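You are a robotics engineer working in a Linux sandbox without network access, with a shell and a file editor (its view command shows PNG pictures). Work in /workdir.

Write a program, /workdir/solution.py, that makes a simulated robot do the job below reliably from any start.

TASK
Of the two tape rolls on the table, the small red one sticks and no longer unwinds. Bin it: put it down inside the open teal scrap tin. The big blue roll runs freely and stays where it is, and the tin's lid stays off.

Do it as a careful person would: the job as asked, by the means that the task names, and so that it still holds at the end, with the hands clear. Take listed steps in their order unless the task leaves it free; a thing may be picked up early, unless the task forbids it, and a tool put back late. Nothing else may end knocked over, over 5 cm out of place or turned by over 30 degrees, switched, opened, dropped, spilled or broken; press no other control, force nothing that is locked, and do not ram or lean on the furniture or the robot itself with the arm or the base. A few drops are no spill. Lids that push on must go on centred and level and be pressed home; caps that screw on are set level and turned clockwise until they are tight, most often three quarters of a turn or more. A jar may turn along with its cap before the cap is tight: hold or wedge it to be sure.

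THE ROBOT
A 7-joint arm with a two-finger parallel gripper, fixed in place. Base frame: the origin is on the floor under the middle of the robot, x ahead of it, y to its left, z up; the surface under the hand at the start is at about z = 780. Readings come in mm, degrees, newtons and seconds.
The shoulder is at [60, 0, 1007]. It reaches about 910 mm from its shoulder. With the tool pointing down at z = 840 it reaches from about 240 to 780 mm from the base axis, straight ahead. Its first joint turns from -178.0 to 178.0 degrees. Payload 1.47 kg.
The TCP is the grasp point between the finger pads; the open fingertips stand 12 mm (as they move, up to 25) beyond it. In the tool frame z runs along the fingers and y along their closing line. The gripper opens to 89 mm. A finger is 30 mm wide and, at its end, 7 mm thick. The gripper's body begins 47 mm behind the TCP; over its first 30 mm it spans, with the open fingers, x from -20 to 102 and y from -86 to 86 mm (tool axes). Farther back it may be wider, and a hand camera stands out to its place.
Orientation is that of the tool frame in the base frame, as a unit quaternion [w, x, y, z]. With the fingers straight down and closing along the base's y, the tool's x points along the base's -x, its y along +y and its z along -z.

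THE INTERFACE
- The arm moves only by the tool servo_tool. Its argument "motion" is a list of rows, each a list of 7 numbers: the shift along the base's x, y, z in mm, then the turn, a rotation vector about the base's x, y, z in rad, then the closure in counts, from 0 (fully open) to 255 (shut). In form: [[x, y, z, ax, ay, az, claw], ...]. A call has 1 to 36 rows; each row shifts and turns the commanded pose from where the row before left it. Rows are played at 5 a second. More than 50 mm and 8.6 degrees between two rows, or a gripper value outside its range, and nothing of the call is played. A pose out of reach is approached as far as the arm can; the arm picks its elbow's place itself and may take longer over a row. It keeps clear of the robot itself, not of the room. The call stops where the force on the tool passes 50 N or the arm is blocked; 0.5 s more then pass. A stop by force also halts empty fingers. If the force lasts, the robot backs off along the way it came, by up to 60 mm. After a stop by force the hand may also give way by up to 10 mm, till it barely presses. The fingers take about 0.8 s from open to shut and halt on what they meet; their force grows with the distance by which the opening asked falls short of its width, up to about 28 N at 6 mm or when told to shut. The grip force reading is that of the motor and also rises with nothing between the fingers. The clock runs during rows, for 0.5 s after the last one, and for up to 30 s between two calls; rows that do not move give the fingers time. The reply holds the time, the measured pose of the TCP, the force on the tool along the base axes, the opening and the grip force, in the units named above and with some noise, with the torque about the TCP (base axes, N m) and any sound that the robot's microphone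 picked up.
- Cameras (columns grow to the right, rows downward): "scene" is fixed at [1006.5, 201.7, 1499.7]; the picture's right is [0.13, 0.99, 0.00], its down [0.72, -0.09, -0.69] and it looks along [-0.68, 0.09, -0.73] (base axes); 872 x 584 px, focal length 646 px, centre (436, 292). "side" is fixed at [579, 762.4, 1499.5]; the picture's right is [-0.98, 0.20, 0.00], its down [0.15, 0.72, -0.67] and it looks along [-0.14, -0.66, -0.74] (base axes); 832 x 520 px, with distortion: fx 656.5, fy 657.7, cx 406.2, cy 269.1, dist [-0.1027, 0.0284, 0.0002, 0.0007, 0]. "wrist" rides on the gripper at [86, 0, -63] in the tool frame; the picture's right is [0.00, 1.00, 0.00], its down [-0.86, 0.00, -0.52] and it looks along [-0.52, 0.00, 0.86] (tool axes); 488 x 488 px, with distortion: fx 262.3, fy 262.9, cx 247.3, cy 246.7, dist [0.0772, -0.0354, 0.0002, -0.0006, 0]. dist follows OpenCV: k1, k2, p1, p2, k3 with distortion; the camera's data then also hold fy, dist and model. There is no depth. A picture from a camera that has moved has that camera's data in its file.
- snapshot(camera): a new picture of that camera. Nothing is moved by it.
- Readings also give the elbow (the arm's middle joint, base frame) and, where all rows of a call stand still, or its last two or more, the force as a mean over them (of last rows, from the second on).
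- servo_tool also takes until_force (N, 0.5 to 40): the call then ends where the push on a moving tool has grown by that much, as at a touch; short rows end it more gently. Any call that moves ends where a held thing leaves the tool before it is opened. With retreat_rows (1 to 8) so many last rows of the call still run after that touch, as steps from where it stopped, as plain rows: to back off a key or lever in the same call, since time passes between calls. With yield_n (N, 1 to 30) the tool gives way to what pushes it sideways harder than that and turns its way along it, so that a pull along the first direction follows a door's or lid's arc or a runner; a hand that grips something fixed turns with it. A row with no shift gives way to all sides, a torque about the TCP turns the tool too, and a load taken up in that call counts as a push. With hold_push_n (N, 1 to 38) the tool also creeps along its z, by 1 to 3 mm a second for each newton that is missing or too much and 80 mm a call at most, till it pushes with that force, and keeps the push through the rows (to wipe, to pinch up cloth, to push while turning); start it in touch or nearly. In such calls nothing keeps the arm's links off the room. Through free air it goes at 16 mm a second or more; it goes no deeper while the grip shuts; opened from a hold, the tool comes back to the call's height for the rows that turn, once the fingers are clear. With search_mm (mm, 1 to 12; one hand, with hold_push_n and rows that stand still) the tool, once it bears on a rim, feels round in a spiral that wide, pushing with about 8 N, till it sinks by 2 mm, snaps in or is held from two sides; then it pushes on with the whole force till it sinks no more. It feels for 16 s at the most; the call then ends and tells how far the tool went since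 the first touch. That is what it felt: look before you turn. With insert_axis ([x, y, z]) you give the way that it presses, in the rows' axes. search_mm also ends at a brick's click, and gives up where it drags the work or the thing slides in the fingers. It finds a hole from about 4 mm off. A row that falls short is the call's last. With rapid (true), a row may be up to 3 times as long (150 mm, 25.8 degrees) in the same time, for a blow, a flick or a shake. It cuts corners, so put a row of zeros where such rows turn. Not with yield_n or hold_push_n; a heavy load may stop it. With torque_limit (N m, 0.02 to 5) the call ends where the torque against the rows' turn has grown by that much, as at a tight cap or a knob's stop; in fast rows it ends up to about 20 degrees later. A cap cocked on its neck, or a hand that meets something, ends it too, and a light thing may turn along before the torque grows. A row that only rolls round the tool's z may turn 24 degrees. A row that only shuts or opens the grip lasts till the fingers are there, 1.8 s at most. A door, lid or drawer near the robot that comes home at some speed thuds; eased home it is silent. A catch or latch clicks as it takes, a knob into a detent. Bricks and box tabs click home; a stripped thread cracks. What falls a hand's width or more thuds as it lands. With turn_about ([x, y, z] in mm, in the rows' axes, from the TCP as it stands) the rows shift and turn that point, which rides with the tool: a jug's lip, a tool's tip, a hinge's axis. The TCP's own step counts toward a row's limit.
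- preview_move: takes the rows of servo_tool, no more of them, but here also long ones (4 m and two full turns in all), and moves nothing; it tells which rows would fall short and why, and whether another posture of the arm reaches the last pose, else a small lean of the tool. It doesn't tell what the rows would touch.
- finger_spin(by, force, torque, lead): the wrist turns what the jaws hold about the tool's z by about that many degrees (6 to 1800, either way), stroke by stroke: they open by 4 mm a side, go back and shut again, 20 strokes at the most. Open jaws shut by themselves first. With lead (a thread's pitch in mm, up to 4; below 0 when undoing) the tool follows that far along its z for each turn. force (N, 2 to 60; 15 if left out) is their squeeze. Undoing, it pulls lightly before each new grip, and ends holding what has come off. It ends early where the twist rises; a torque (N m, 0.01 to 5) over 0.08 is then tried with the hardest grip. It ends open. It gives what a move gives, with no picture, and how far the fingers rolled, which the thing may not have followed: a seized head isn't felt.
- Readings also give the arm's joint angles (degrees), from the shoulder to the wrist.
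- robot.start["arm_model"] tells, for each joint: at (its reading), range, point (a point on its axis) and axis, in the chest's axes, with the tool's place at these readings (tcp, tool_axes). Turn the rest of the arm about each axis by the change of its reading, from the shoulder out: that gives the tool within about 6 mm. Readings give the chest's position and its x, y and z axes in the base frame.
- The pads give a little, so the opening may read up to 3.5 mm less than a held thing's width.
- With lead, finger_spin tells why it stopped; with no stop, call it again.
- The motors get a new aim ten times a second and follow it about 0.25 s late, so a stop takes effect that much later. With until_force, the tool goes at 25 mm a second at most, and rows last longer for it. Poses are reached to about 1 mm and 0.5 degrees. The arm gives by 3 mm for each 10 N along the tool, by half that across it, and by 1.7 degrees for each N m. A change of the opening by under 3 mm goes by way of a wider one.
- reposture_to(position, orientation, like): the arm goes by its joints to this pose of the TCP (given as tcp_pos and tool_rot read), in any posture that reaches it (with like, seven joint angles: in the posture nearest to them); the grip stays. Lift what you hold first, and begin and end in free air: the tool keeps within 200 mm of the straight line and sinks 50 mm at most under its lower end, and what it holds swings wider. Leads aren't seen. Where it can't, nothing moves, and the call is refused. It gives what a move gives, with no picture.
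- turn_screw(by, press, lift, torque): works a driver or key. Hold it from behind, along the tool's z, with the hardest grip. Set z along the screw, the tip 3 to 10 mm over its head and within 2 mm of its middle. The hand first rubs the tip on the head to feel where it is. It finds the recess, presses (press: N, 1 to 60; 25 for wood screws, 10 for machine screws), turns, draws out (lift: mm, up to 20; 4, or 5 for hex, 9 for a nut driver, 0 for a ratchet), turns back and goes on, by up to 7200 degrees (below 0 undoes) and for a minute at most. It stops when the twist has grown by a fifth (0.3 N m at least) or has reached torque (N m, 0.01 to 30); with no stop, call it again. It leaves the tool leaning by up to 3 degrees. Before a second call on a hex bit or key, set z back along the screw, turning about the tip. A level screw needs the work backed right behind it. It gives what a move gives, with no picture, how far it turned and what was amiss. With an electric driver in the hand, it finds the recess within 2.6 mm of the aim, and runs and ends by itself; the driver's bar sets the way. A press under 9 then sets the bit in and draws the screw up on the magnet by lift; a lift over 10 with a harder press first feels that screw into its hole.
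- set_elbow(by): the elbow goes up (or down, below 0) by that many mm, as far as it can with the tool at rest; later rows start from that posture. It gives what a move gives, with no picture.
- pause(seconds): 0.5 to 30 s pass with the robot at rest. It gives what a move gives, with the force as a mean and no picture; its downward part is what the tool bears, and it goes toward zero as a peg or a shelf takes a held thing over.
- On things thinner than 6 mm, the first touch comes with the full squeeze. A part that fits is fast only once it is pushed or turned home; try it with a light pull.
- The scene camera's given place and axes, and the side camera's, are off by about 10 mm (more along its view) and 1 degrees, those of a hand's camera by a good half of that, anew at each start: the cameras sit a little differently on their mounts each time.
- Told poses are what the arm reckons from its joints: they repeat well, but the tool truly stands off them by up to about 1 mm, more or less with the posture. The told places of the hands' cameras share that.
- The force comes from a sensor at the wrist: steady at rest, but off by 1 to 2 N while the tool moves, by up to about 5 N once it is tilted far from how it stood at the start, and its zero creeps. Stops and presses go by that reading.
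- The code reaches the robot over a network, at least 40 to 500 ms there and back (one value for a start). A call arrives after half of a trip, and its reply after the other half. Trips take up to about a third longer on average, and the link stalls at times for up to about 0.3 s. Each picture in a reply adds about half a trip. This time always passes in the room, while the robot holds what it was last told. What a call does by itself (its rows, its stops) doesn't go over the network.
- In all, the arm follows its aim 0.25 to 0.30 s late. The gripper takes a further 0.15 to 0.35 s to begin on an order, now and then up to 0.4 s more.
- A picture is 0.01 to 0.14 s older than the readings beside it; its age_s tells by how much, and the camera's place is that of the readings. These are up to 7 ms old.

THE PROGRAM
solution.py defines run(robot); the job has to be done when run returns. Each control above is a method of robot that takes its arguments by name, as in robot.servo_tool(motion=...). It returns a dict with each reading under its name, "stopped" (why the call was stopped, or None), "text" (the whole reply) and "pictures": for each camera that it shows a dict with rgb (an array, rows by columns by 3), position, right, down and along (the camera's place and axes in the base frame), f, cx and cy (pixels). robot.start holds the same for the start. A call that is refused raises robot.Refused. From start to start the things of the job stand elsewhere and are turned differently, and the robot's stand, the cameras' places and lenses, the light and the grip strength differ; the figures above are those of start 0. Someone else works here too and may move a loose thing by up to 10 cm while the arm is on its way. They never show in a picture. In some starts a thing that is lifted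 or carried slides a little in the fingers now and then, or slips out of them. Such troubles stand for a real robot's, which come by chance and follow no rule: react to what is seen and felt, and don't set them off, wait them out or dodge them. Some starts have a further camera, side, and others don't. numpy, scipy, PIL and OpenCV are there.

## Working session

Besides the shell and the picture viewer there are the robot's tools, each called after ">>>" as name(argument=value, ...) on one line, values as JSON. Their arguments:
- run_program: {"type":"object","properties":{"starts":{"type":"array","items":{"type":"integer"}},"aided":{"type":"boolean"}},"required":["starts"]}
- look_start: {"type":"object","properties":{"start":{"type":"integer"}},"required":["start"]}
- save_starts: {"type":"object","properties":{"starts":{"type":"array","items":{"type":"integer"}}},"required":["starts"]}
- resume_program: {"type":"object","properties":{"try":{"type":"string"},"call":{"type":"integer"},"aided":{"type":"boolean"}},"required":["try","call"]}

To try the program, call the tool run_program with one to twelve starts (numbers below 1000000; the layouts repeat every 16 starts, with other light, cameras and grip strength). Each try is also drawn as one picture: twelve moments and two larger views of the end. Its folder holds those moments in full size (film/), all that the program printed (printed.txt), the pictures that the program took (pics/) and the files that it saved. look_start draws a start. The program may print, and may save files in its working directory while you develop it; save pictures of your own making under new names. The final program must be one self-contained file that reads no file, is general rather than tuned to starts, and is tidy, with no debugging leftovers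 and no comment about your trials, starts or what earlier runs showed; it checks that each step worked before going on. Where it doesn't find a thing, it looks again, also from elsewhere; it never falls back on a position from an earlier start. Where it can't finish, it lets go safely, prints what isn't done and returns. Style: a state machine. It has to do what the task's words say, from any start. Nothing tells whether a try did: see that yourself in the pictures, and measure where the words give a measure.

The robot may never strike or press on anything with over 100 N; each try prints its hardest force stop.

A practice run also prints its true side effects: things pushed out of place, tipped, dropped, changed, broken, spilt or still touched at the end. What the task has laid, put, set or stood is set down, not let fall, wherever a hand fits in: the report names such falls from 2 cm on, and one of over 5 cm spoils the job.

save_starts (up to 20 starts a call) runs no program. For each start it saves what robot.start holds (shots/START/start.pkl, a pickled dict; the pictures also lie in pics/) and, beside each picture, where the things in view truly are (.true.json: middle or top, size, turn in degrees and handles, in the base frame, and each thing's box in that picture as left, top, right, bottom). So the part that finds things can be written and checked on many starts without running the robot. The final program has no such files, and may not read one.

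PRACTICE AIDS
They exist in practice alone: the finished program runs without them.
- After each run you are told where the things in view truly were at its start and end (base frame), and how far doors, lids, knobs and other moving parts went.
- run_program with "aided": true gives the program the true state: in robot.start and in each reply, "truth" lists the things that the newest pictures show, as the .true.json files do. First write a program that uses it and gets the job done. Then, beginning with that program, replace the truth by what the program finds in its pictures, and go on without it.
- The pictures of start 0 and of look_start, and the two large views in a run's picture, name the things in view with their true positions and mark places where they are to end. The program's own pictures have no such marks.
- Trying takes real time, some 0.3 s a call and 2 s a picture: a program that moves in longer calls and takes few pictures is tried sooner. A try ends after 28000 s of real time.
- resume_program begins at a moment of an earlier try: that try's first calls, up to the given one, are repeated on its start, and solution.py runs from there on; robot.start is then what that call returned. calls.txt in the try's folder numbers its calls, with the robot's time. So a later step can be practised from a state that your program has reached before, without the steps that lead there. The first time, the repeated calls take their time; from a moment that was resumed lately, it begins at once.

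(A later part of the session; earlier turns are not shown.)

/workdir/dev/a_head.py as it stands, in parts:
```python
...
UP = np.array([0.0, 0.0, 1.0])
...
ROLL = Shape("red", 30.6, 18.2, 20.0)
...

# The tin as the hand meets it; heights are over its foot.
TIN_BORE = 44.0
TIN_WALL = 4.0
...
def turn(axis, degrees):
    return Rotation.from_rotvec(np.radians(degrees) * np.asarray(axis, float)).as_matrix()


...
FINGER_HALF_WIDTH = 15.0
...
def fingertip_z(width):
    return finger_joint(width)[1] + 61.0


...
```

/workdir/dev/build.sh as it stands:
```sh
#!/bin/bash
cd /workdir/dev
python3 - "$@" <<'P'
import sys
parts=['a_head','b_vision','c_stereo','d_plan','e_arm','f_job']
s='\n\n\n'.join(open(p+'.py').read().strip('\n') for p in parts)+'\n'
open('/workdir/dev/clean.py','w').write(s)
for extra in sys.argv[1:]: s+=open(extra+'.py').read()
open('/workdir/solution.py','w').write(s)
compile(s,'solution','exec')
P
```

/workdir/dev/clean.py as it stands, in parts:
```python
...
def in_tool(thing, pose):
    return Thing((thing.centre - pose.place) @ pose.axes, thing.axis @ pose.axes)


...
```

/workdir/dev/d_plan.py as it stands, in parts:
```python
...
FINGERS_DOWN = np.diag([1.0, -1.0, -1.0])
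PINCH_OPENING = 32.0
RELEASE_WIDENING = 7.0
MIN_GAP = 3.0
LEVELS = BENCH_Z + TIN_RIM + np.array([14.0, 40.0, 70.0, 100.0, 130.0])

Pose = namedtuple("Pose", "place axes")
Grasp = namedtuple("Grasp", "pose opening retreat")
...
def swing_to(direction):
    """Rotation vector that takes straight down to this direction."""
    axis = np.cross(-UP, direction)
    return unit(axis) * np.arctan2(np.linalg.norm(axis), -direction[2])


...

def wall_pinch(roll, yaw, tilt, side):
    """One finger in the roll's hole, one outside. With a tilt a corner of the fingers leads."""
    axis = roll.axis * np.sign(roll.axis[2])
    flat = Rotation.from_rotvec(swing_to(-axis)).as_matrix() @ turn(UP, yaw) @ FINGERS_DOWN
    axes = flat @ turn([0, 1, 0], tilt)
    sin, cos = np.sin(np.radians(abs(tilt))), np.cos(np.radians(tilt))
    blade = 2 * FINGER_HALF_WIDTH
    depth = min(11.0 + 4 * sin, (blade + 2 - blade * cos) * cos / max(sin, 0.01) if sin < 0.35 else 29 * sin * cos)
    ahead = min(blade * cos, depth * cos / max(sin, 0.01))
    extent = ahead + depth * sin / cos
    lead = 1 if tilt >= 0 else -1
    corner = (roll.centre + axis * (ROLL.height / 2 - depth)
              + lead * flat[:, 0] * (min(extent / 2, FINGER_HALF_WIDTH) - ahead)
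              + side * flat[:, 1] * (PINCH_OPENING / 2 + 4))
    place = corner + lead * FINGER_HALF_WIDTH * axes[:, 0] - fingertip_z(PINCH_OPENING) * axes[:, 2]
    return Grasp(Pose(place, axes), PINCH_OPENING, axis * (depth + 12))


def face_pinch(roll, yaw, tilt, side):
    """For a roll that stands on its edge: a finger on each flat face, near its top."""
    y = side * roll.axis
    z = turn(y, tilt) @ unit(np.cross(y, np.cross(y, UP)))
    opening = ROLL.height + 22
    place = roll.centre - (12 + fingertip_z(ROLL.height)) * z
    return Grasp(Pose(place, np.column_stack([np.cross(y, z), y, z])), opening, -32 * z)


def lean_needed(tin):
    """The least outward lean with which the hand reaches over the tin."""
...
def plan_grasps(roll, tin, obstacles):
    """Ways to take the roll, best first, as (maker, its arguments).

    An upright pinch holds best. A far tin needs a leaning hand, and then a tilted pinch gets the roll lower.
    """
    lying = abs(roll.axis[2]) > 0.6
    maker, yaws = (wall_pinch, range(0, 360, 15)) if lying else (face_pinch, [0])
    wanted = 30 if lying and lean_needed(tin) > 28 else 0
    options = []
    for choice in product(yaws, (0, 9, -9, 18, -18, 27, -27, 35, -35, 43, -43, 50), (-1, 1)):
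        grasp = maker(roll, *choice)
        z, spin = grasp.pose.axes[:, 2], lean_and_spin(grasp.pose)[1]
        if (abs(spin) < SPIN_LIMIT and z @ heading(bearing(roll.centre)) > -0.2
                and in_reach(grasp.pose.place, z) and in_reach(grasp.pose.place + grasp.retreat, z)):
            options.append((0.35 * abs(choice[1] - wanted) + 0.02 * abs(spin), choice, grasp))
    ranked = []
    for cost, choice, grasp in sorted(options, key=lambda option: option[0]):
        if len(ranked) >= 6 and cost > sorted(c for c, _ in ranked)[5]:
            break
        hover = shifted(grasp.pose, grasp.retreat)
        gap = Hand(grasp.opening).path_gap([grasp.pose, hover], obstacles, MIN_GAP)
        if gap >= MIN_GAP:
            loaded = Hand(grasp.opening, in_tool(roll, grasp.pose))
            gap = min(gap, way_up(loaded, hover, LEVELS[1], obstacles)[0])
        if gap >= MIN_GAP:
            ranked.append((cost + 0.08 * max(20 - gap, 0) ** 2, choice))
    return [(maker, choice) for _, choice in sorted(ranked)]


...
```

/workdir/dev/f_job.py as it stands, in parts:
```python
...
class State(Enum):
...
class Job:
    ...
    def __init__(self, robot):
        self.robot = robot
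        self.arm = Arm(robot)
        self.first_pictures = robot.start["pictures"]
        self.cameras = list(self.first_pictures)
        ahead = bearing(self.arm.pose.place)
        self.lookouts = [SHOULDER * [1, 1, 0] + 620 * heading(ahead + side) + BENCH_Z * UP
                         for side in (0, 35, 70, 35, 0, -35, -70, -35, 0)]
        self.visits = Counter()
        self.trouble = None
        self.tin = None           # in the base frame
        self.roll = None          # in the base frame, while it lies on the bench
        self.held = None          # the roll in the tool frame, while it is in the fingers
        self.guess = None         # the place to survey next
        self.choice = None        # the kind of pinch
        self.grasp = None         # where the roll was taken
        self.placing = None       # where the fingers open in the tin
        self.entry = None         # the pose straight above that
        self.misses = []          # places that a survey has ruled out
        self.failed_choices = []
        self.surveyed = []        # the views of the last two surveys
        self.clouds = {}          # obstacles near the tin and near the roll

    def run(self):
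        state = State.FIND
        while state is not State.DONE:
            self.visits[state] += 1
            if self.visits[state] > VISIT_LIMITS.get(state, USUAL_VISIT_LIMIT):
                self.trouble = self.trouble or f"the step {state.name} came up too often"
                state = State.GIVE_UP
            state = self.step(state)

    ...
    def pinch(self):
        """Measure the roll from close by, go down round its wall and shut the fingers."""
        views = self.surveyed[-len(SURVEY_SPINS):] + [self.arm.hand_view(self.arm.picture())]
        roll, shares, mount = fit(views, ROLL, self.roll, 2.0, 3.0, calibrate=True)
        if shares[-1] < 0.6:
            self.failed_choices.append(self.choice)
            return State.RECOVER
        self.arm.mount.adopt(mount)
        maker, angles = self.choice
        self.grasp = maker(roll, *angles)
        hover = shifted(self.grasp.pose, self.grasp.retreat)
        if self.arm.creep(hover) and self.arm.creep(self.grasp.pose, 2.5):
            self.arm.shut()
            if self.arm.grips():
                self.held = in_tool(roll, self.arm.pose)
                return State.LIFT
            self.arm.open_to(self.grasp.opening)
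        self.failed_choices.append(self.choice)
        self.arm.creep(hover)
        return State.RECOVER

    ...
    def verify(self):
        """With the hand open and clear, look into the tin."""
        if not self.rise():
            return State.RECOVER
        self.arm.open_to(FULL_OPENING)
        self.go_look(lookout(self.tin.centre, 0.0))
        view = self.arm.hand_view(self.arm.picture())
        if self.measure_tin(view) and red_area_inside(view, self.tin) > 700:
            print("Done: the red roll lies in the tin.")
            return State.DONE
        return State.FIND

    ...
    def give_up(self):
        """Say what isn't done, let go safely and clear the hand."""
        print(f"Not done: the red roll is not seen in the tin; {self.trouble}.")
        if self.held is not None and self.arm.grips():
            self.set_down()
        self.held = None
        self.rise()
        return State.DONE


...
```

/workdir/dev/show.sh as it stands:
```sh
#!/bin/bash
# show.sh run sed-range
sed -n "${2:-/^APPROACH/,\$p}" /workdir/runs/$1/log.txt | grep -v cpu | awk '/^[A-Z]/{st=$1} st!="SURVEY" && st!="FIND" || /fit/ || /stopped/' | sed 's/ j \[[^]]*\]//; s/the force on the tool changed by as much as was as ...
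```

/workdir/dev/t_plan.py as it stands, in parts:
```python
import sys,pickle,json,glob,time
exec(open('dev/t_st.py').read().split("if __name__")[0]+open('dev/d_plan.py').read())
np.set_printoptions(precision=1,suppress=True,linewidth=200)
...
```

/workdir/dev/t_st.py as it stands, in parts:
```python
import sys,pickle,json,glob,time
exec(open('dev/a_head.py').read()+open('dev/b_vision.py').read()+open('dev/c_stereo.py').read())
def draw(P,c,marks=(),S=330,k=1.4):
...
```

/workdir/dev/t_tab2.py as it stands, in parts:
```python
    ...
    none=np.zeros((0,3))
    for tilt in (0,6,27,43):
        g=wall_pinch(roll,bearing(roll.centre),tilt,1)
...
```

```bash
cat /workdir/runs/013_start2/log.txt
```

```text
tilt 43 depth 13.7 ext 26.6 - w 19.2 19.2 [19.2, 19.2, 18.7] shift [ 0.  -1.  -0.1] t0 then [ 0.  -1.  -0.1] t0
tilt 43 depth 13.7 ext 26.6 - w 19.2 19.2 [0.0, 0.0, 0.0] shift [-1.   2.  -1.1] t0 then [ -1.    3.  -16.1] t0
tilt 43 depth 13.7 ext 26.8 - w 19.2 19.2 [19.2, 19.2, 18.7] shift [ 0.  -1.   0.9] t1 then [-1.  -1.  -0.1] t1
tilt 43 depth 13.7 ext 27.7 - w 17.9 17.7 [17.7, 16.9, 16.9] shift [-1.   1.  -2.1] t2 then [-2.   2.  -2.1] t3
tilt 43 depth 11.0 ext 21.4 - w 16.1 16.1 [16.1, 16.1, 16.1] shift [ 1.  -3.   0.9] t0 then [ 1.  -2.  -0.1] t0
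tilt 43 depth 11.0 ext 22.6 - w 16.9 16.9 [16.9, 16.9, 16.9] shift [-3.   2.  -0.1] t0 then [-3.   2.  -0.1] t0
tilt 43 depth 11.0 ext 22.4 - w 16.1 16.1 [16.1, 16.1, 16.1] shift [ 0.  -1.   0.9] t0 then [ 0.  -1.   0.9] t1
tilt 43 depth 11.0 ext 22.8 - w 17.7 17.7 [17.7, 17.7, 17.7] shift [-2.   2.  -0.1] t0 then [-2.   2.  -0.1] t0
tilt 43 depth 8.5 ext 16.9 - w 15.1 15.1 [14.8, 14.8, 14.8] shift [ 2.  -2.  -0.1] t1 then [ 2.  -2.   0.9] t1
tilt 43 depth 8.5 ext 16.9 - w 15.1 15.1 [15.1, 15.1, 14.8] shift [-3.   3.  -0.1] t1 then [-3.   3.  -0.1] t1
tilt 43 depth 8.5 ext 17.0 - w 15.1 0.0 [0.0, 0.0, 0.0] shift [  4.   -2.  -16.1] t0 then [  4.   -2.  -16.1] t0
tilt 43 depth 8.5 ext 16.5 - w 14.0 14.0 [14.0, 14.0, 14.0] shift [-2.   2.   0.9] t1 then [-2.   2.  -0.1] t0
tilt 35 depth 11.0 ext 23.3 - w 18.5 18.5 [18.5, 18.5, 18.5] shift [ 1.  -2.   0.9] t0 then [ 1.  -2.  -0.1] t2
tilt 35 depth 11.0 ext 24.4 - w 16.4 16.4 [16.4, 16.4, 16.1] shift [-1.   2.  -0.1] t1 then [-1.   2.  -1.1] t2
tilt 35 depth 11.0 ext 22.8 - w 16.1 16.1 [15.1, 15.1, 15.1] shift [ 0.  -1.  -0.1] t0 then [-1.  -2.  -1.1] t4
tilt 35 depth 11.0 ext 22.6 - w 17.9 17.9 [17.9, 17.9, 17.7] shift [-2.   1.  -0.1] t0 then [-3.   1.  -0.1] t1
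tilt 35 depth 8.5 ext 18.0 - w 16.1 16.1 [16.1, 16.1, 16.1] shift [ 0.  -3.   0.9] t1 then [-1.  -3.   0.9] t2
tilt 35 depth 8.5 ext 19.0 - w 15.6 15.6 [15.6, 15.6, 15.6] shift [-3.   3.   0.9] t0 then [-3.   3.  -0.1] t0
tilt 35 depth 8.5 ext 18.1 - w 15.1 15.1 [15.1, 15.1, 15.1] shift [ 2.  -2.  -0.1] t0 then [ 2.  -2.  -0.1] t0
tilt 35 depth 8.5 ext 18.2 - w 15.1 0.0 [0.0, 0.0, 0.0] shift [ -3.    3.  -16.1] t0 then [ -3.    3.  -16.1] t0
tilt 27 depth 9.5 ext 24.2 - w 18.7 16.1 [0.0, 0.0, 0.0] shift [-2.  -5.  -3.1] t8 then [  2.  -11.  -16.1] t0
tilt 27 depth 9.5 ext 24.3 - w 17.9 16.1 [16.1, 16.1, 16.1] shift [-4.   3.  -2.1] t7 then [-4.   3.  -3.1] t7
tilt 27 depth 9.5 ext 23.4 - w 16.9 16.9 [16.9, 16.9, 16.9] shift [ 0.  -2.  -0.1] t1 then [ 0.  -1.  -0.1] t1
tilt 27 depth 9.5 ext 23.2 - w 16.9 16.9 [16.9, 16.9, 16.9] shift [-1.   1.  -0.1] t2 then [-2.   1.  -1.1] t2
tilt 27 depth 7.5 ext 17.8 - w 16.4 16.4 [16.4, 16.4, 16.4] shift [ 2.  -4.   0.9] t1 then [ 0.  -4.   0.9] t2
tilt 27 depth 7.5 ext 18.0 - w 15.6 15.1 [15.1, 14.8, 14.3] shift [-3.   3.  -1.1] t2 then [-4.   2.  -1.1] t6
tilt 27 depth 7.5 ext 17.8 - w 15.6 15.6 [15.6, 0.0, 0.0] shift [ 0.  -1.   0.9] t1 then [ -2.   -1.  -16.1] t0
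tilt 50 depth 12.0 ext 23.7 - w 16.4 16.4 [16.4, 16.4, 16.4] shift [-1.  -1.   0.9] t0 then [-1.  -2.  -0.1] t0
tilt 50 depth 12.0 ext 25.1 - w 16.9 16.9 [16.9, 16.9, 16.9] shift [-1.   3.  -0.1] t1 then [-1.   3.  -0.1] t1
tilt 50 depth 12.0 ext 24.6 - w 16.9 16.9 [16.9, 16.9, 16.9] shift [ 2.  -1.  -0.1] t0 then [ 2.   0.  -0.1] t0
tilt 0 depth 11.0 ext 30.0 - w 21.3 21.3 [20.8, 20.8, 20.8] shift [-1.  -1.  -0.1] t0 then [ 0.  -1.  -0.1] t0
tilt 0 depth 11.0 ext 30.0 - w 20.3 20.3 [20.3, 20.3, 20.3] shift [0.  2.  0.9] t0 then [0.  2.  0.9] t0
tilt 6 depth 11.0 ext 31.0 - w 21.3 22.1 [0.0, 0.0, 0.0] shift [ 1.   1.  -0.1] t5 then [  3.    3.  -16.1] t0
tilt 6 depth 11.0 ext 31.0 - w 21.6 21.6 [21.3, 21.3, 21.3] shift [1.  0.  0.9] t1 then [1.  0.  0.9] t1
tilt 6 depth 11.0 ext 31.0 - w 21.6 21.6 [21.6, 21.3, 21.3] shift [0.  0.  0.9] t0 then [0.  0.  0.9] t1
tilt 6 depth 11.0 ext 31.0 - w 21.3 21.3 [0.0, 0.0, 0.0] shift [-1.   0.  -0.1] t0 then [  1.    1.  -16.1] t0
tilt 12 depth 8.0 ext 31.1 - w 21.6 21.6 [21.6, 21.6, 21.6] shift [ 0.  -1.  -0.1] t0 then [ 0.  -1.  -0.1] t0
tilt 12 depth 8.0 ext 31.0 - w 21.3 21.3 [0.0, 0.0, 0.0] shift [-1.   2.   0.9] t0 then [ -7.   17.  -16.1] t0
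tilt 12 depth 8.0 ext 31.0 - w 21.3 21.3 [21.3, 21.3, 21.3] shift [-1.   0.   0.9] t0 then [-1.   0.   0.9] t1
tilt 12 depth 8.0 ext 31.1 - w 21.3 21.3 [21.3, 21.3, 21.3] shift [ 0.   0.  -0.1] t0 then [ 0.   0.  -0.1] t1
```

```bash
cd /workdir/dev; python3 - <<'E'
s=open('d_plan.py').read()
old=s[s.index('def wall_pinch'):s.index('def face_pinch')]
new='''def wall_pinch(roll, yaw, tilt, side):
    """One finger in the roll's hole, one outside. With a tilt only a corner of the fingers goes in."""
    axis = roll.axis * np.sign(roll.axis[2])
    flat = Rotation.from_rotvec(swing_to(-axis)).as_matrix() @ turn(UP, yaw) @ FINGERS_DOWN
    axes = flat @ turn([0, 1, 0], tilt)
    slope, lead = np.tan(np.radians(abs(tilt))), 1 if tilt >= 0 else -1
    ahead, behind = PINCH_DEPTH / slope if tilt else 2 * FINGER_HALF_WIDTH, PINCH_DEPTH * slope
    inner_contact = np.sqrt(ROLL_HOLE ** 2 - ((ahead + behind) / 2) ** 2)
    corner = (roll.centre + axis * (ROLL.height / 2 - PINCH_DEPTH)
              + lead * flat[:, 0] * (behind - ahead) / 2
              + side * flat[:, 1] * (inner_contact + ROLL.radius) / 2)
    place = corner + lead * FINGER_HALF_WIDTH * axes[:, 0] - fingertip_z(PINCH_OPENING) * axes[:, 2]
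    return Grasp(Pose(place, axes), PINCH_OPENING, axis * (PINCH_DEPTH + 12))


'''
s=s.replace(old,new)
s=s.replace("PINCH_OPENING = 32.0\n","PINCH_OPENING = 32.0\nPINCH_DEPTH = 11.0\nPINCH_TILTS = (0, 35, -35, 43, -43, 50)   # with a slight tilt the finger would wedge in the hole\n")
s=s.replace("product(yaws, (0, 9, -9, 18, -18, 27, -27, 35, -35, 43, -43, 50), (-1, 1))","product(yaws, PINCH_TILTS, (-1, 1))")
s=s.replace("wanted = 30 if lying and lean_needed(tin) > 28 else 0","wanted = 43 if lying and lean_needed(tin) > 28 else 0")
open('d_plan.py','w').write(s)
s=open('a_head.py').read()
s=s.replace("# The tin as the hand meets it; heights are over its foot.\nTIN_BORE","# The roll and the tin as the hand meets them: radii, and heights over the tin's foot.\nROLL_HOLE = 18.0\nTIN_BORE")
open('a_head.py','w').write(s)
s=open('f_job.py').read()
s=s.replace("        self.trouble = None\n","        self.troubles = []\n")
s=s.replace('''self.trouble = self.trouble or f"the step {state.name} came up too often"''','''self.troubles.append(f"the step {state.name} came up too often")''')
import re
s=re.sub(r'self\.trouble = (f?".*")\n',r'self.troubles.append(\1)\n',s)
s=s.replace('''        print(f"Not done: the red roll is not seen in the tin; {self.trouble}.")''','''        print(f"Not done: the red roll is not seen in the tin; {'; '.join(dict.fromkeys(self.troubles))}.")''')
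open('f_job.py','w').write(s)
E
grep -n trouble f_job.py; ./build.sh z_debug; sed -i 's/for tilt in (0,6,27,43)/for tilt in (0,35,43,50)/' t_tab2.py; python3 t_tab2.py
```

```text
44:        self.troubles = []
63:                self.troubles.append(f"the step {state.name} came up too often")
71:            self.troubles.append(f"the robot refused a call ({refusal})")
181:            self.troubles.append(f"the {'tin' if self.tin is None else 'roll'} was not found")
220:            self.troubles.append("the hand found no free way to the roll")
265:            self.troubles.append("the hand found no free way into the tin")
342:        print(f"Not done: the red roll is not seen in the tin; {'; '.join(dict.fromkeys(self.troubles))}.")
0 roll 647 tin 602 need 0 | t0 ok48: lean 10 c 18.7 low 13.5 sl 10 | t35 ok30: lean 19 c 19.9 low  9.0 sl 22 | t43 ok27: lean 27 c 23.0 low 12.3 sl 22 | t50 ok26: lean 31 c 25.4 low 13.6 sl 24 | 
1 roll 744 tin 810 need 26 | t0 ok 0: lean 27 c 30.7 low 17.8 sl 27 | t35 ok20: lean 27 c 23.3 low 15.9 sl 15 | t43 ok20: lean 27 c 23.5 low 12.2 sl 23 | t50 ok20: lean 31 c 25.4 low 13.6 sl 24 | 
2 roll 699 tin 540 need 0 | t0 ok34: lean 10 c 18.8 low 13.6 sl 10 | t35 ok24: lean 19 c 19.7 low  8.8 sl 22 | t43 ok24: lean 27 c 23.0 low 12.3 sl 22 | t50 ok23: lean 31 c 25.4 low 13.6 sl 24 | 
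3 roll 649 tin 402 need 0 | t0 ok48: lean 10 c 18.8 low 13.6 sl 10 | t35 ok28: lean 19 c 18.6 low  7.3 sl 23 | t43 ok28: lean 23 c 23.6 low  9.3 sl 30 | t50 ok28: lean 31 c 25.7 low 13.9 sl 24 | 
4 roll 682 tin 702 need 2 | t0 ok48: lean 10 c 18.8 low 13.6 sl 10 | t35 ok25: lean 19 c 19.0 low  7.4 sl 24 | t43 ok24: lean 27 c 23.0 low 12.3 sl 22 | t50 ok24: lean 31 c 25.4 low 13.6 sl 24 | 
5 roll 690 tin 536 need 0 | t0 ok48: lean 10 c 18.8 low 13.6 sl 10 | t35 ok24: lean 19 c 19.7 low  8.8 sl 22 | t43 ok24: lean 27 c 23.0 low 12.3 sl 22 | t50 ok24: lean 31 c 25.4 low 13.6 sl 24 | 
6 roll 719 tin 633 need 0 | t0 ok16: lean 10 c 18.8 low 13.6 sl 10 | t35 ok22: lean 19 c 18.6 low  7.3 sl 23 | t43 ok22: lean 27 c 23.0 low 12.3 sl 22 | t50 ok22: lean 31 c 25.7 low 13.9 sl 24 | 
7 roll 762 tin 585 need 0 | t0 ok 0: lean 10 c 18.8 low 13.6 sl 10 | t35 ok17: lean 19 c 19.8 low  8.9 sl 22 | t43 ok18: lean 27 c 23.0 low 12.3 sl 22 | t50 ok19: lean 31 c 25.4 low 13.6 sl 24 | 
8 roll 730 tin 864 need 44 | t0 ok 6: lean 43 c 44.6 low 26.2 sl 43 | t35 ok21: lean 43 c 34.6 low 28.3 sl 12 | t43 ok20: lean 43 c 31.3 low 26.0 sl 10 | t50 ok21: lean 43 c 33.2 low 26.6 sl 13 | 
9 roll 823 tin 693 need 0 | t0 ok 0: lean 10 c 18.8 low 13.6 sl 10 | t35 ok10: lean 19 c 18.6 low  7.3 sl 23 | t43 ok12: lean 27 c 23.0 low 12.3 sl 22 | t50 ok14: lean 31 c 25.4 low 13.6 sl 24 | 
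10 roll 645 tin 709 need 4 | t0 ok48: lean 10 c 18.7 low 13.5 sl 10 | t35 ok29: lean 19 c 19.9 low  9.0 sl 22 | t43 ok28: lean 27 c 23.0 low 12.3 sl 22 | t50 ok27: lean 31 c 25.4 low 13.6 sl 24 | 
11 roll 543 tin 764 need 16 | t0 ok48: lean 19 c 23.4 low 13.9 sl 19 | t35 ok48: lean 19 c 18.7 low  7.4 sl 23 | t43 ok40: lean 27 c 22.9 low 12.6 sl 21 | t50 ok36: lean 31 c 25.4 low 13.6 sl 24 | 
12 roll 633 tin 634 need 0 | t0 ok48: lean 10 c 18.8 low 13.6 sl 10 | t35 ok30: lean 19 c 18.6 low  7.3 sl 23 | t43 ok30: lean 27 c 23.0 low 12.3 sl 22 | t50 ok28: lean 31 c 25.4 low 13.6 sl 24 | 
13 roll 656 tin 611 need 0 | t0 ok48: lean 10 c 18.8 low 13.6 sl 10 | t35 ok28: lean 19 c 19.8 low  8.9 sl 22 | t43 ok27: lean 27 c 23.0 low 12.3 sl 22 | t50 ok26: lean 31 c 25.4 low 13.6 sl 24 | 
14 roll 641 tin 800 need 24 | t0 ok48: lean 23 c 30.1 low 18.9 sl 23 | t35 ok30: lean 27 c 22.2 low 14.8 sl 15 | t43 ok29: lean 27 c 23.0 low 12.3 sl 22 | t50 ok27: lean 31 c 25.4 low 13.6 sl 24 | 
15 roll 762 tin 711 need 4 | t0 ok 0: lean 10 c 18.8 low 13.6 sl 10 | t35 ok17: lean 19 c 18.6 low  7.3 sl 23 | t43 ok18: lean 27 c 23.0 low 12.3 sl 22 | t50 ok19: lean 31 c 25.4 low 13.6 sl 24 | 
```

```bash
cd /workdir/dev; python3 - <<'E'
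s=open('f_job.py').read()
s=s.replace("""        self.entry = None         # the pose straight above that
""","""        self.entry = None         # the pose straight above that
        self.released = False     # whether the roll was let go on purpose since it was last taken
""")
s=s.replace("""                self.held = in_tool(roll, self.arm.pose)
                return State.LIFT""","""                self.held, self.released = in_tool(roll, self.arm.pose), False
                return State.LIFT""")
s=s.replace("""        self.held = None
        return State.VERIFY

    def verify""","""        self.held, self.released = None, True
        return State.VERIFY

    def verify""")
s=s.replace("""            print("Done: the red roll lies in the tin.")""","""            print("Done: the red roll lies in the tin." if self.released
                  else "The red roll lies in the tin, but it slipped in before it was set down.")""")
open('f_job.py','w').write(s)
E
./build.sh z_debug
```

```text
(no output)
```

>>> run_program(starts=[4,5,10,1,9,15,8,7], aided=true)

```text
start 4: the program ran to its end; ended at 100 s after 50 calls; force stops 0; side effects: none; picture: runs/014_start4/film.png
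truly, at the start (base frame, mm): insulating tape middle [724.0, 156.0, 789.0], turned -161.0 degrees; scrap tin middle [616.0, 429.0, 820.0], turned 37.0 degrees
truly, at the end (base frame, mm): insulating tape middle [621.0, 426.0, 793.0], turned -175.0 degrees; scrap tin middle [616.0, 429.0, 820.0], turned 37.0 degrees; lid middle [431.0, 601.0, 802.0], turned -45.0 degrees; masking tape middle [846.0, 267.0, 792.0], turned -45.0 degrees
truly, parts that move: pusher back button slides from 0 (shut) to 5 (open) mm: -0 at the start, -0 to -0 on the way, -0 at the end; stack press button slides from 0 (shut) to 5 (open) mm: -0 at the start, -0 to -0 on the way, -0 at the end; cell call button slides from 0 (shut) to 5 (open) mm: -0 at the start, -0 to -0 on the way, -0 at the end; clamp switch turns from -45 (shut) to 45 (open) degrees: -45 at the start, -45 to -45 on the way, -45 at the end; middle cupboard right door turns from 0 (shut) to 110 (open) degrees: 0 at the start, 0 to 0 on the way, 0 at the end; main switch turns from -90 (shut) to 0 (open) degrees: 0 at the start, 0 to 0 on the way, 0 at the end
Done: the red roll lies in the tin.
find surv find surv appr pinc lift carr aim lowe rele veri (15, 0, -1) lean 10 spin 31 roll [ 3.3 -7.9 18.9] slope 10 low 14.3

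start 5: the program ran to its end; ended at 118 s after 50 calls; force stops 0; side effects: none; picture: runs/014_start5/film.png
truly, at the start (base frame, mm): insulating tape middle [633.0, 385.0, 789.0], turned -170.0 degrees; scrap tin middle [478.0, 335.0, 820.0], turned 136.0 degrees; lid middle [431.0, 531.0, 802.0], turned -45.0 degrees
truly, at the end (base frame, mm): insulating tape middle [477.0, 329.0, 793.0], turned -163.0 degrees; scrap tin middle [478.0, 335.0, 820.0], turned 136.0 degrees; lid middle [431.0, 531.0, 802.0], turned -45.0 degrees
truly, parts that move: pusher back button slides from 0 (shut) to 5 (open) mm: -0 at the start, -0 to -0 on the way, -0 at the end; stack press button slides from 0 (shut) to 5 (open) mm: -0 at the start, -0 to -0 on the way, -0 at the end; stack pusher slides from 90 (shut) to -500 (open) mm: 0 at the start, 0 to 0 on the way, 0 at the end; middle cupboard left door turns from 0 (shut) to 110 (open) degrees: 0 at the start, 0 to 0 on the way, 0 at the end
Done: the red roll lies in the tin.
find surv find surv appr pinc lift carr aim lowe rele veri (30, 0, -1) lean 10 spin 1 roll [ 3.3 -7.9 19.6] slope 10 low 13.0

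start 10: the program ran to its end; ended at 228 s after 106 calls; force stops 0; side effects: none; picture: runs/014_start10/film.png
truly, at the start (base frame, mm): insulating tape middle [633.0, 297.0, 789.0], turned -136.0 degrees; scrap tin middle [591.0, 470.0, 820.0], turned 42.0 degrees
truly, at the end (base frame, mm): insulating tape middle [605.0, 460.0, 793.0], turned -169.0 degrees; scrap tin middle [594.0, 466.0, 820.0], turned 42.0 degrees; lid middle [396.0, 566.0, 802.0], turned -45.0 degrees; masking tape middle [706.0, 126.0, 792.0], turned -45.0 degrees
truly, parts that move: pusher back button slides from 0 (shut) to 5 (open) mm: -0 at the start, -0 to -0 on the way, -0 at the end; stack press button slides from 0 (shut) to 5 (open) mm: -0 at the start, -0 to -0 on the way, -0 at the end; cell call button slides from 0 (shut) to 5 (open) mm: -0 at the start, -0 to -0 on the way, -0 at the end; middle cupboard right door turns from 0 (shut) to 110 (open) degrees: 0 at the start, 0 to 0 on the way, 0 at the end; clamp switch turns from -45 (shut) to 45 (open) degrees: -45 at the start, -45 to -45 on the way, -45 at the end; stack pusher slides from 90 (shut) to -500 (open) mm: 0 at the start, 0 to 0 on the way, 0 at the end
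The red roll lies in the tin, but it slipped in before it was set down.
find surv find surv appr pinc lift carr aim carr aim lowe rele aim lowe rele aim carr aim carr aim lowe rele aim lowe rele aim lowe rele aim lowe reco veri (30, 0, -1) lean 10 spin 60 roll [-2.2 -3.9 10.5] slope 10 low 5.8

start 1: the program ran to its end; ended at 101 s after 50 calls; force stops 0; side effects: none; picture: runs/014_start1/film.png
truly, at the start (base frame, mm): insulating tape middle [722.0, 339.0, 789.0], turned -160.0 degrees; scrap tin middle [695.0, 503.0, 820.0], turned -52.0 degrees
truly, at the end (base frame, mm): insulating tape middle [694.0, 496.0, 793.0], turned -137.0 degrees; scrap tin middle [697.0, 501.0, 820.0], turned -52.0 degrees; lid middle [396.0, 566.0, 802.0], turned -45.0 degrees; pusher back button middle [912.0, 304.0, 832.0], slid to -0.0 (shut 0.0, open 5.0); stack press button middle [951.0, 266.0, 832.0], slid to -0.0 (shut 0.0, open 5.0)
truly, parts that move: pusher back button slides from 0 (shut) to 5 (open) mm: -0 at the start, -0 to -0 on the way, -0 at the end; stack press button slides from 0 (shut) to 5 (open) mm: -0 at the start, -0 to -0 on the way, -0 at the end; cell call button slides from 0 (shut) to 5 (open) mm: -0 at the start, -0 to -0 on the way, -0 at the end; clamp switch turns from -45 (shut) to 45 (open) degrees: -45 at the start, -45 to -45 on the way, -45 at the end; middle cupboard right door turns from 0 (shut) to 110 (open) degrees: 0 at the start, 0 to 0 on the way, 0 at the end; stack pusher slides from 90 (shut) to -500 (open) mm: 0 at the start, 0 to 0 on the way, 0 at the end
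Done: the red roll lies in the tin.
find surv find surv appr pinc lift carr aim lowe rele veri (30, 35, 1) lean 27 spin -16 roll [-4.5  0.  20.9] slope 17 low 14.3

start 9: the program ran to its end; ended at 110 s after 50 calls; force stops 0; side effects: none; picture: runs/014_start9/film.png
truly, at the start (base frame, mm): insulating tape middle [693.0, 526.0, 789.0], turned 179.0 degrees; scrap tin middle [626.0, 400.0, 820.0], turned 31.0 degrees
truly, at the end (base frame, mm): insulating tape middle [620.0, 394.0, 793.0], turned 175.0 degrees; scrap tin middle [626.0, 401.0, 820.0], turned 31.0 degrees; lid middle [396.0, 566.0, 802.0], turned -45.0 degrees; masking tape middle [797.0, 217.0, 792.0], turned -45.0 degrees; pusher back button middle [912.0, 304.0, 832.0], slid to -0.0 (shut 0.0, open 5.0)
truly, parts that move: pusher back button slides from 0 (shut) to 5 (open) mm: -0 at the start, -0 to -0 on the way, -0 at the end; stack pusher slides from 90 (shut) to -500 (open) mm: 0 at the start, 0 to 0 on the way, 0 at the end; stack press button slides from 0 (shut) to 5 (open) mm: -0 at the start, -0 to -0 on the way, -0 at the end; hold-down clamp slides from 0 (shut) to 10 (open) mm: -0 at the start, -0 to -0 on the way, -0 at the end; cell call button slides from 0 (shut) to 5 (open) mm: -0 at the start, -0 to -0 on the way, -0 at the end
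Done: the red roll lies in the tin.
find surv find surv appr pinc lift carr aim lowe rele veri (30, 35, -1) lean 23 spin 1 roll [ 0.  -8.5 19.5] slope 21 low 8.7

start 15: the program ran to its end; ended at 107 s after 59 calls; force stops 0; side effects: none; picture: runs/014_start15/film.png
truly, at the start (base frame, mm): insulating tape middle [802.0, 174.0, 789.0], turned 176.0 degrees; scrap tin middle [687.0, 335.0, 820.0], turned 77.0 degrees
truly, at the end (base frame, mm): insulating tape middle [677.0, 339.0, 793.0], turned 134.0 degrees; scrap tin middle [688.0, 336.0, 820.0], turned 77.0 degrees; pusher back button middle [912.0, 304.0, 832.0], slid to -0.0 (shut 0.0, open 5.0); lid middle [396.0, 566.0, 802.0], turned -45.0 degrees; masking tape middle [868.0, 79.0, 792.0], turned -45.0 degrees; stack press button middle [951.0, 265.0, 832.0], slid to -0.0 (shut 0.0, open 5.0)
truly, parts that move: pusher back button slides from 0 (shut) to 5 (open) mm: -0 at the start, -0 to -0 on the way, -0 at the end; stack press button slides from 0 (shut) to 5 (open) mm: -0 at the start, -0 to -0 on the way, -0 at the end; cell call button slides from 0 (shut) to 5 (open) mm: -0 at the start, -0 to -0 on the way, -0 at the end; clamp switch turns from -45 (shut) to 45 (open) degrees: -45 at the start, -45 to -45 on the way, -45 at the end; main switch turns from -90 (shut) to 0 (open) degrees: 0 at the start, 0 to 0 on the way, 0 at the end
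Done: the red roll lies in the tin.
find surv find surv appr pinc lift carr aim lowe rele veri reco veri reco veri reco veri reco veri (15, 35, -1) lean 15 spin 46 roll [-6. -6. 15.] slope 27 low 2.2

start 8: the program ran to its end; ended at 100 s after 51 calls; force stops 0; side effects: none; picture: runs/014_start8/film.png
truly, at the start (base frame, mm): insulating tape middle [294.0, 692.0, 789.0], turned -5.0 degrees; scrap tin middle [342.0, 817.0, 820.0], turned 56.0 degrees
truly, at the end (base frame, mm): insulating tape middle [330.0, 819.0, 793.0], turned -22.0 degrees; scrap tin middle [342.0, 817.0, 820.0], turned 56.0 degrees; masking tape middle [492.0, 720.0, 792.0], turned 0.0 degrees; pusher back button middle [480.0, 910.0, 832.0], slid to -0.0 (shut 0.0, open 5.0); stack press button middle [535.0, 910.0, 832.0], slid to -0.0 (shut 0.0, open 5.0); cell call button middle [590.0, 910.0, 832.0], slid to -0.0 (shut 0.0, open 5.0); lid middle [-70.0, 730.0, 802.0], turned 0.0 degrees
truly, parts that move: pusher back button slides from 0 (shut) to 5 (open) mm: -0 at the start, -0 to -0 on the way, -0 at the end; stack press button slides from 0 (shut) to 5 (open) mm: -0 at the start, -0 to -0 on the way, -0 at the end; cell call button slides from 0 (shut) to 5 (open) mm: -0 at the start, -0 to -0 on the way, -0 at the end; middle cupboard right door turns from 0 (shut) to 110 (open) degrees: 0 at the start, 0 to 0 on the way, 0 at the end; clamp switch turns from -45 (shut) to 45 (open) degrees: -45 at the start, -45 to -45 on the way, -45 at the end
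Done: the red roll lies in the tin.
find surv find surv appr pinc lift carr aim lowe rele veri (75, 43, -1) lean 43 spin 16 roll [ 2.2 -3.9 35.3] slope 18 low 27.1

start 7: the program ran to its end; ended at 285 s after 130 calls; force stops 0; side effects: none; picture: runs/014_start7/film.png
truly, at the start (base frame, mm): insulating tape middle [727.0, 368.0, 789.0], turned 119.0 degrees; scrap tin middle [615.0, 184.0, 820.0], turned -5.0 degrees
truly, at the end (base frame, mm): insulating tape middle [611.0, 175.0, 793.0], turned 118.0 degrees; scrap tin middle [615.0, 184.0, 820.0], turned -5.0 degrees; lid middle [396.0, 495.0, 802.0], turned -45.0 degrees; masking tape middle [842.0, 35.0, 792.0], turned -45.0 degrees
truly, parts that move: pusher back button slides from 0 (shut) to 5 (open) mm: -0 at the start, -0 to -0 on the way, -0 at the end; stack press button slides from 0 (shut) to 5 (open) mm: -0 at the start, -0 to -0 on the way, -0 at the end; stack pusher slides from 90 (shut) to -500 (open) mm: 0 at the start, 0 to 0 on the way, 0 at the end; cell call button slides from 0 (shut) to 5 (open) mm: -0 at the start, -0 to -0 on the way, -0 at the end; clamp switch turns from -45 (shut) to 45 (open) degrees: -45 at the start, -45 to -45 on the way, -45 at the end; hold-down clamp slides from 0 (shut) to 10 (open) mm: -0 at the start, -0 to -0 on the way, -0 at the end; middle cupboard right door turns from 0 (shut) to 110 (open) degrees: 0 at the start, 0 to 0 on the way, 0 at the end
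Done: the red roll lies in the tin.
find surv find surv appr pinc reco find surv appr pinc lift carr reco veri find surv appr pinc lift reco veri find surv appr pinc lift carr aim lowe rele veri (30, 35, -1) lean 15 spin 1 roll [ 0.  -8.5 16.1] slope 27 low 2.7
```

```bash
cd /workdir/dev; ./show.sh 014_start10 | cut -c1-170
```

```text
APPROACH
  #25 preview every row is in reach
  #26 servo 5 - t 48.0 [507.6, 211.6, 1024.9] F [-0.9, 0.4, 1.4] w 32.0 0.0  
  #27 servo 1 G t 49.0 [507.6, 211.6, 1024.9] F [-1.0, 0.3, 1.3] w 32.0 0.0  
  #28 servo 22 - t 54.3 [625.0, 316.6, 1014.8] F [-0.1, 0.2, 0.1] w 32.0 0.0  
  #29 servo 19 G t 62.3 [625.2, 316.1, 834.3] F [-0.3, 0.3, 0.4] w 32.0 0.0  
   choice wall_pinch (30, 0, -1)
PINCH
  #30  [('insul', [633.0, 297.0, 789.0], 0), ('scrap', [591.0, 470.0, 820.0], 0)]
   fit red [634.7 297.9 790. ] d [-0.6 -0.4  0.9] ax [  0   0 100] sh [99 93 87 94 99 97] [ 3.7 -9.6 -1.2 -0.1  0.1 -0.2]
  #31 servo 1 G t 64.1 [625.4, 315.9, 836.0] F [-0.4, 0.2, 0.0] w 32.0 0.0  
  #32 servo 10 G t 67.0 [624.3, 315.7, 813.1] F [-0.3, 0.0, 0.2] w 32.0 0.0  
  #33 servo 6 - t 69.4 [624.3, 315.7, 813.3] F [-0.3, 0.1, 0.3] w 20.5 27.9  
   held [ 0.3 20.6 23.4] [   0.    1. -100.] base [634.7 297.9 790. ] []
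LIFT
  #34 servo 5 G t 71.3 [623.9, 315.7, 835.6] F [-0.2, -0.3, -0.2] w 20.5 27.9  
  #35  [('insul', [633.0, 298.0, 812.0], 0), ('scrap', [591.0, 470.0, 820.0], 0)]
   held [ 1.3 19.5 23.2] [  -0.    0. -100.] base [634.6 299.2 812.5] [89, 89, 89, 89, 89, 89, 89, 89, 89, 89, 89, 89]
CARRY
  #36 preview every row is in reach
  #37 servo 8 G t 78.2 [623.6, 315.7, 906.6] F [-0.1, 0.3, -0.2] w 20.5 27.6  
  #38 servo 8 - t 80.6 [584.6, 475.3, 913.2] F [0.0, -0.6, -0.6] w 20.5 27.9  
  #39 servo 1 G t 81.7 [584.3, 476.7, 910.0] F [-0.1, -0.4, -0.2] w 20.5 27.8  
   placing lean 10 spin -14 roll [ 8.5  0.  19.1] slope 10 low 14.3
AIM
  #40  [('insul', [600.0, 470.0, 881.0], 10), ('scrap', [591.0, 470.0, 820.0], 0)]
   fit teal [591.7 470.  820. ] d [-0.1 -0.4 -0. ] ax [  0   0 100] sh [91] 
   held [ 1.  20.1 26.1] [  -0.    0. -100.] base [600.7 471.  882. ] [95]
CARRY
  #41 preview every row is in reach
  #42 servo 1 G t 85.6 [584.4, 476.7, 915.8] F [-0.4, -0.2, -0.2] w 20.5 27.8  
  #43 servo 7 - t 87.9 [586.1, 476.7, 917.1] F [-0.2, -0.4, 0.2] w 20.5 27.5  
  #44 servo 1 G t 89.0 [585.9, 476.8, 912.3] F [0.0, 0.0, -0.1] w 20.5 28.0  
   placing lean 10 spin 16 roll [ 6.  -6.  16.1] slope 10 low 11.2
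AIM
  #45  [('insul', [596.0, 463.0, 884.0], 10), ('scrap', [591.0, 470.0, 820.0], 0)]
   fit teal [591.8 469.9 820. ] d [ 0.1 -0.1 -0. ] ax [  0   0 100] sh [90] 
  #46 servo 1 G t 91.2 [586.9, 476.6, 913.7] F [-0.3, 0.0, 0.2] w 20.5 27.9  
   held [ 1.4 20.1 25.8] [  -0.   -0. -100.] base [598.5 463.7 885.9] [91, 91, 91, 91, 91, 91, 91, 91, 91, 91, 91, 91]
LOWER
  #47 servo 26 G t 97.2 [587.1, 477.0, 838.0] F [-0.1, -0.2, 0.2] w 20.5 27.7  
RELEASE
  #48 servo 5 - t 99.5 [587.1, 477.0, 838.2] F [-0.2, 0.0, 0.3] w 27.6 0.2  
  #49 servo 3 G t 100.9 [586.8, 477.2, 844.0] F [-0.3, -0.3, 0.1] w 27.6 0.0  
  #50 servo 5 - t 103.0 [586.7, 477.3, 843.6] F [-0.5, 0.1, -0.1] w 32.4 0.1  
  #51 servo 14 G t 106.7 [586.9, 476.9, 913.4] F [-0.1, 0.1, 0.0] w 32.4 0.2  
  #52  [('insul', [600.0, 458.0, 884.0], 10), ('scrap', [592.0, 468.0, 820.0], 0)]
   hang (0.8327010664358615, array([14,  1]))
  #53 servo 6 - t 109.8 [586.9, 477.0, 913.0] F [0.0, 0.1, 0.1] w 20.5 28.1  
AIM
  #54  [('insul', [597.0, 464.0, 884.0], 10), ('scrap', [592.0, 468.0, 820.0], 0)]
   fit teal [593.3 468.2 820. ] d [ 1.5 -1.7 -0. ] ax [  0   0 100] sh [93] 
  #55 servo 1 G t 112.0 [587.8, 475.7, 914.2] F [-0.1, -0.3, 0.2] w 20.5 28.2  
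   held [ 1.3 19.9 25.7] [  -0.   -0. -100.] base [599.2 462.9 886.5] [92, 92, 92, 92, 92, 92, 92, 92, 92, 92, 92, 92]
LOWER
  #56 servo 26 G t 118.1 [587.7, 475.5, 838.9] F [0.4, -0.3, 0.3] w 20.5 27.5  
RELEASE
  #57 servo 5 - t 120.3 [587.8, 475.1, 838.6] F [-0.1, 0.0, 0.0] w 27.6 0.1  
  #58 servo 3 G t 121.8 [587.8, 475.0, 844.2] F [-0.1, 0.0, -0.3] w 27.6 0.1  
  #59 servo 5 - t 124.0 [587.7, 475.2, 844.0] F [-0.4, 0.2, -0.2] w 32.4 0.0  
  #60 servo 14 G t 127.7 [588.2, 475.6, 913.9] F [0.1, -0.2, 0.0] w 32.4 0.0  
  #61  [('insul', [601.0, 457.0, 881.0], 10), ('scrap', [594.0, 466.0, 820.0], 0)]
   hang (0.7805951496537789, array([14, -4]))
  #62 servo 6 - t 130.9 [588.2, 475.5, 913.4] F [0.2, -0.2, 0.1] w 20.5 27.9  
AIM
  #63  [('insul', [598.0, 463.0, 881.0], 10), ('scrap', [594.0, 466.0, 820.0], 0)]
   fit teal [594.7 466.2 820. ] d [ 1.4 -2.   0. ] ax [  0   0 100] sh [92] 
   held [ 1.3 19.9 29.1] [   0.    0. -100.] base [599.8 463.1 882.5] [92, 92, 92, 92, 92, 92, 92, 92, 92, 92, 92, 92]
CARRY
  #64 preview every row is in reach
  #65 servo 1 G t 135.2 [588.2, 475.3, 919.6] F [0.2, -0.1, 0.0] w 20.5 27.9  
  #66 servo 10 - t 138.1 [600.6, 474.2, 920.1] F [0.0, -0.1, -0.1] w 20.5 27.8  
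  #67 servo 1 G t 139.1 [600.9, 474.1, 917.5] F [0.1, -0.2, -0.2] w 20.5 28.0  
   placing lean 10 spin 75 roll [-2.2 -3.9 13.7] slope 10 low 8.8
AIM
  #68  [('insul', [591.0, 463.0, 882.0], 10), ('scrap', [594.0, 466.0, 820.0], 0)]
   fit teal [594.3 466.  820. ] d [-0.4 -0.1 -0. ] ax [  0   0 100] sh [91] 
   held [ 1.  19.3 31.6] [  -0.   -0. -100.] base [592.7 463.  883.1] [91, 91, 91, 91, 91, 91, 91, 91, 91, 91, 91, 91]
CARRY
  #69 preview every row is in reach
  #70 servo 1 G t 143.1 [600.8, 474.3, 922.0] F [0.2, -0.2, -0.2] w 20.5 27.7  
  #71 servo 4 - t 144.7 [599.1, 474.8, 922.7] F [0.0, -0.5, -0.3] w 20.5 27.2  
  #72 servo 1 G t 145.8 [598.3, 474.8, 919.7] F [0.4, -0.3, -0.4] w 20.5 28.2  
   placing lean 10 spin 60 roll [-2.2 -3.9 10.5] slope 10 low 5.8
AIM
  #73  [('insul', [590.0, 462.0, 885.0], 10), ('scrap', [594.0, 466.0, 820.0], 0)]
   fit teal [594.6 466.1 819.9] d [ 0.3  0.  -0.1] ax [  0   0 100] sh [94] 
  #74 servo 1 G t 147.9 [598.1, 475.3, 919.0] F [0.3, -0.1, -0.2] w 20.5 28.0  
   held [ 1.1 19.8 31.7] [  -0.   -0. -100.] base [591.5 461.8 884.8] [88, 88, 88, 88, 88, 88, 88, 88, 88, 88, 88, 88]
LOWER
  #75 servo 27 G t 154.1 [597.9, 474.9, 837.3] F [0.4, -0.3, -0.2] w 20.5 27.8  
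RELEASE
  #76 servo 5 - t 156.4 [598.3, 474.8, 837.6] F [0.5, -0.3, -0.2] w 27.6 0.2  
  #77 servo 3 G t 157.8 [598.4, 475.1, 843.3] F [0.3, -0.6, -0.3] w 27.6 0.0  
  #78 servo 5 - t 160.1 [598.3, 475.1, 843.0] F [0.2, -0.4, -0.1] w 32.4 0.1  
  #79 servo 16 G t 164.2 [598.0, 475.2, 918.5] F [0.3, -0.5, -0.1] w 32.4 0.1  
  #80  [('insul', [588.0, 456.0, 883.0], 10), ('scrap', [594.0, 466.0, 820.0], 0)]
   hang (0.7304876298033212, array([14,  2]))
  #81 servo 6 - t 167.2 [598.1, 475.0, 919.4] F [0.3, -0.5, -0.2] w 20.5 27.9  
AIM
  #82  [('insul', [590.0, 462.0, 884.0], 10), ('scrap', [594.0, 466.0, 820.0], 0)]
   fit teal [594.7 466.1 819.9] d [ 0.1  0.1 -0.1] ax [  0   0 100] sh [94] 
  #83 servo 1 G t 169.4 [598.6, 475.1, 919.7] F [0.0, -0.1, 0.0] w 20.5 27.9  
   held [ 1.4 19.4 31.8] [  -0.    0. -100.] base [592.3 462.1 885.3] [88, 88, 88, 88, 88, 88, 88, 88, 88, 88, 88, 88]
LOWER
  #84 servo 28 G t 175.8 [599.0, 475.1, 837.4] F [0.1, -0.5, 0.1] w 20.5 27.8  
RELEASE
  #85 servo 5 - t 178.1 [599.1, 475.2, 837.5] F [0.1, -0.4, -0.4] w 27.6 0.1  
  #86 servo 3 G t 179.5 [598.9, 475.0, 842.8] F [-0.1, -0.4, -0.3] w 27.6 0.0  
  #87 servo 5 - t 181.7 [598.8, 475.1, 842.5] F [0.1, -0.5, -0.3] w 32.9 0.0  
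  #88 servo 16 G t 185.8 [598.8, 474.8, 919.6] F [0.2, -0.4, -0.2] w 32.9 0.0  
  #89  [('insul', [589.0, 456.0, 884.0], 10), ('scrap', [594.0, 466.0, 820.0], 0)]
   hang (0.7203042687167176, array([15,  2]))
  #90 servo 6 - t 188.8 [598.7, 474.9, 919.5] F [0.3, -0.2, 0.0] w 20.5 27.6  
AIM
  #91  [('insul', [591.0, 462.0, 885.0], 10), ('scrap', [594.0, 466.0, 820.0], 0)]
   fit teal [594.5 465.9 819.8] d [-0.2 -0.2 -0. ] ax [  0   0 100] sh [97] 
   held [ 1.5 19.7 31.3] [  -0.    0. -100.] base [592.6 461.4 885.6] [88, 88, 88, 88, 88, 88, 88, 88, 88, 88, 88, 88]
LOWER
  #92 servo 28 G t 196.3 [598.6, 475.2, 838.8] F [0.3, -0.3, -0.1] w 20.5 27.6  
RELEASE
  #93 servo 5 - t 198.3 [598.7, 475.1, 838.7] F [0.1, -0.2, -0.3] w 27.6 0.0  
  #94 servo 3 G t 199.8 [599.0, 474.9, 844.0] F [0.0, -0.3, -0.3] w 27.6 0.1  
  #95 servo 5 - t 202.0 [599.0, 475.0, 843.8] F [0.1, -0.3, -0.4] w 32.9 0.2  
  #96 servo 16 G t 206.1 [598.3, 476.0, 919.2] F [0.2, -0.3, 0.0] w 32.9 0.1  
  #97  [('insul', [589.0, 456.0, 884.0], 10), ('scrap', [594.0, 466.0, 820.0], 0)]
   hang (0.7173452332963228, array([14,  0]))
  #98 servo 6 - t 208.9 [598.7, 475.7, 919.1] F [0.3, -0.5, 0.2] w 20.5 27.9  
AIM
  #99  [('insul', [591.0, 462.0, 884.0], 10), ('scrap', [594.0, 466.0, 820.0], 0)]
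   fit teal [594.5 466.1 819.8] d [ 0.   0.2 -0.1] ax [  0   0 100] sh [94] 
  #100 servo 1 G t 211.1 [599.0, 474.3, 919.2] F [0.3, -0.3, -0.1] w 20.5 27.8  
   held [ 1.6 19.5 31.8] [  -0.    0. -100.] base [593.2 461.1 884.7] [88, 88, 88, 88, 88, 88, 88, 88, 88, 88, 88, 88]
LOWER
  #101 servo 28 G t 213.4 [598.4, 476.2, 903.0] F [0.3, -0.4, 0.0] w 0.0 22.4 stopped in row 8: the held thing left the tool; the commanded pose is now the measured one 
RECOVER
  #102 servo 12 G t 219.0 [576.1, 454.7, 1015.6] F [0.4, -0.3, -0.1] w 0.0 23.1  
  #103 servo 5 - t 221.8 [576.1, 454.7, 1015.9] F [0.3, -0.3, -0.2] w 88.8 0.1  
VERIFY
  #104 servo 5 - t 223.6 [576.1, 454.7, 1016.0] F [0.2, -0.5, 0.0] w 88.8 0.0  
  #105 servo 15 - t 227.5 [485.7, 373.0, 1024.5] F [-0.5, -0.4, 1.0] w 88.8 0.2  
  #106  [('insul', [605.0, 460.0, 793.0], 0), ('scrap', [594.0, 466.0, 820.0], 0)]
   fit teal [594.7 466.7 819.8] d [0.2 0.6 0. ] ax [  0   0 100] sh [95] 
   red area 5406
```

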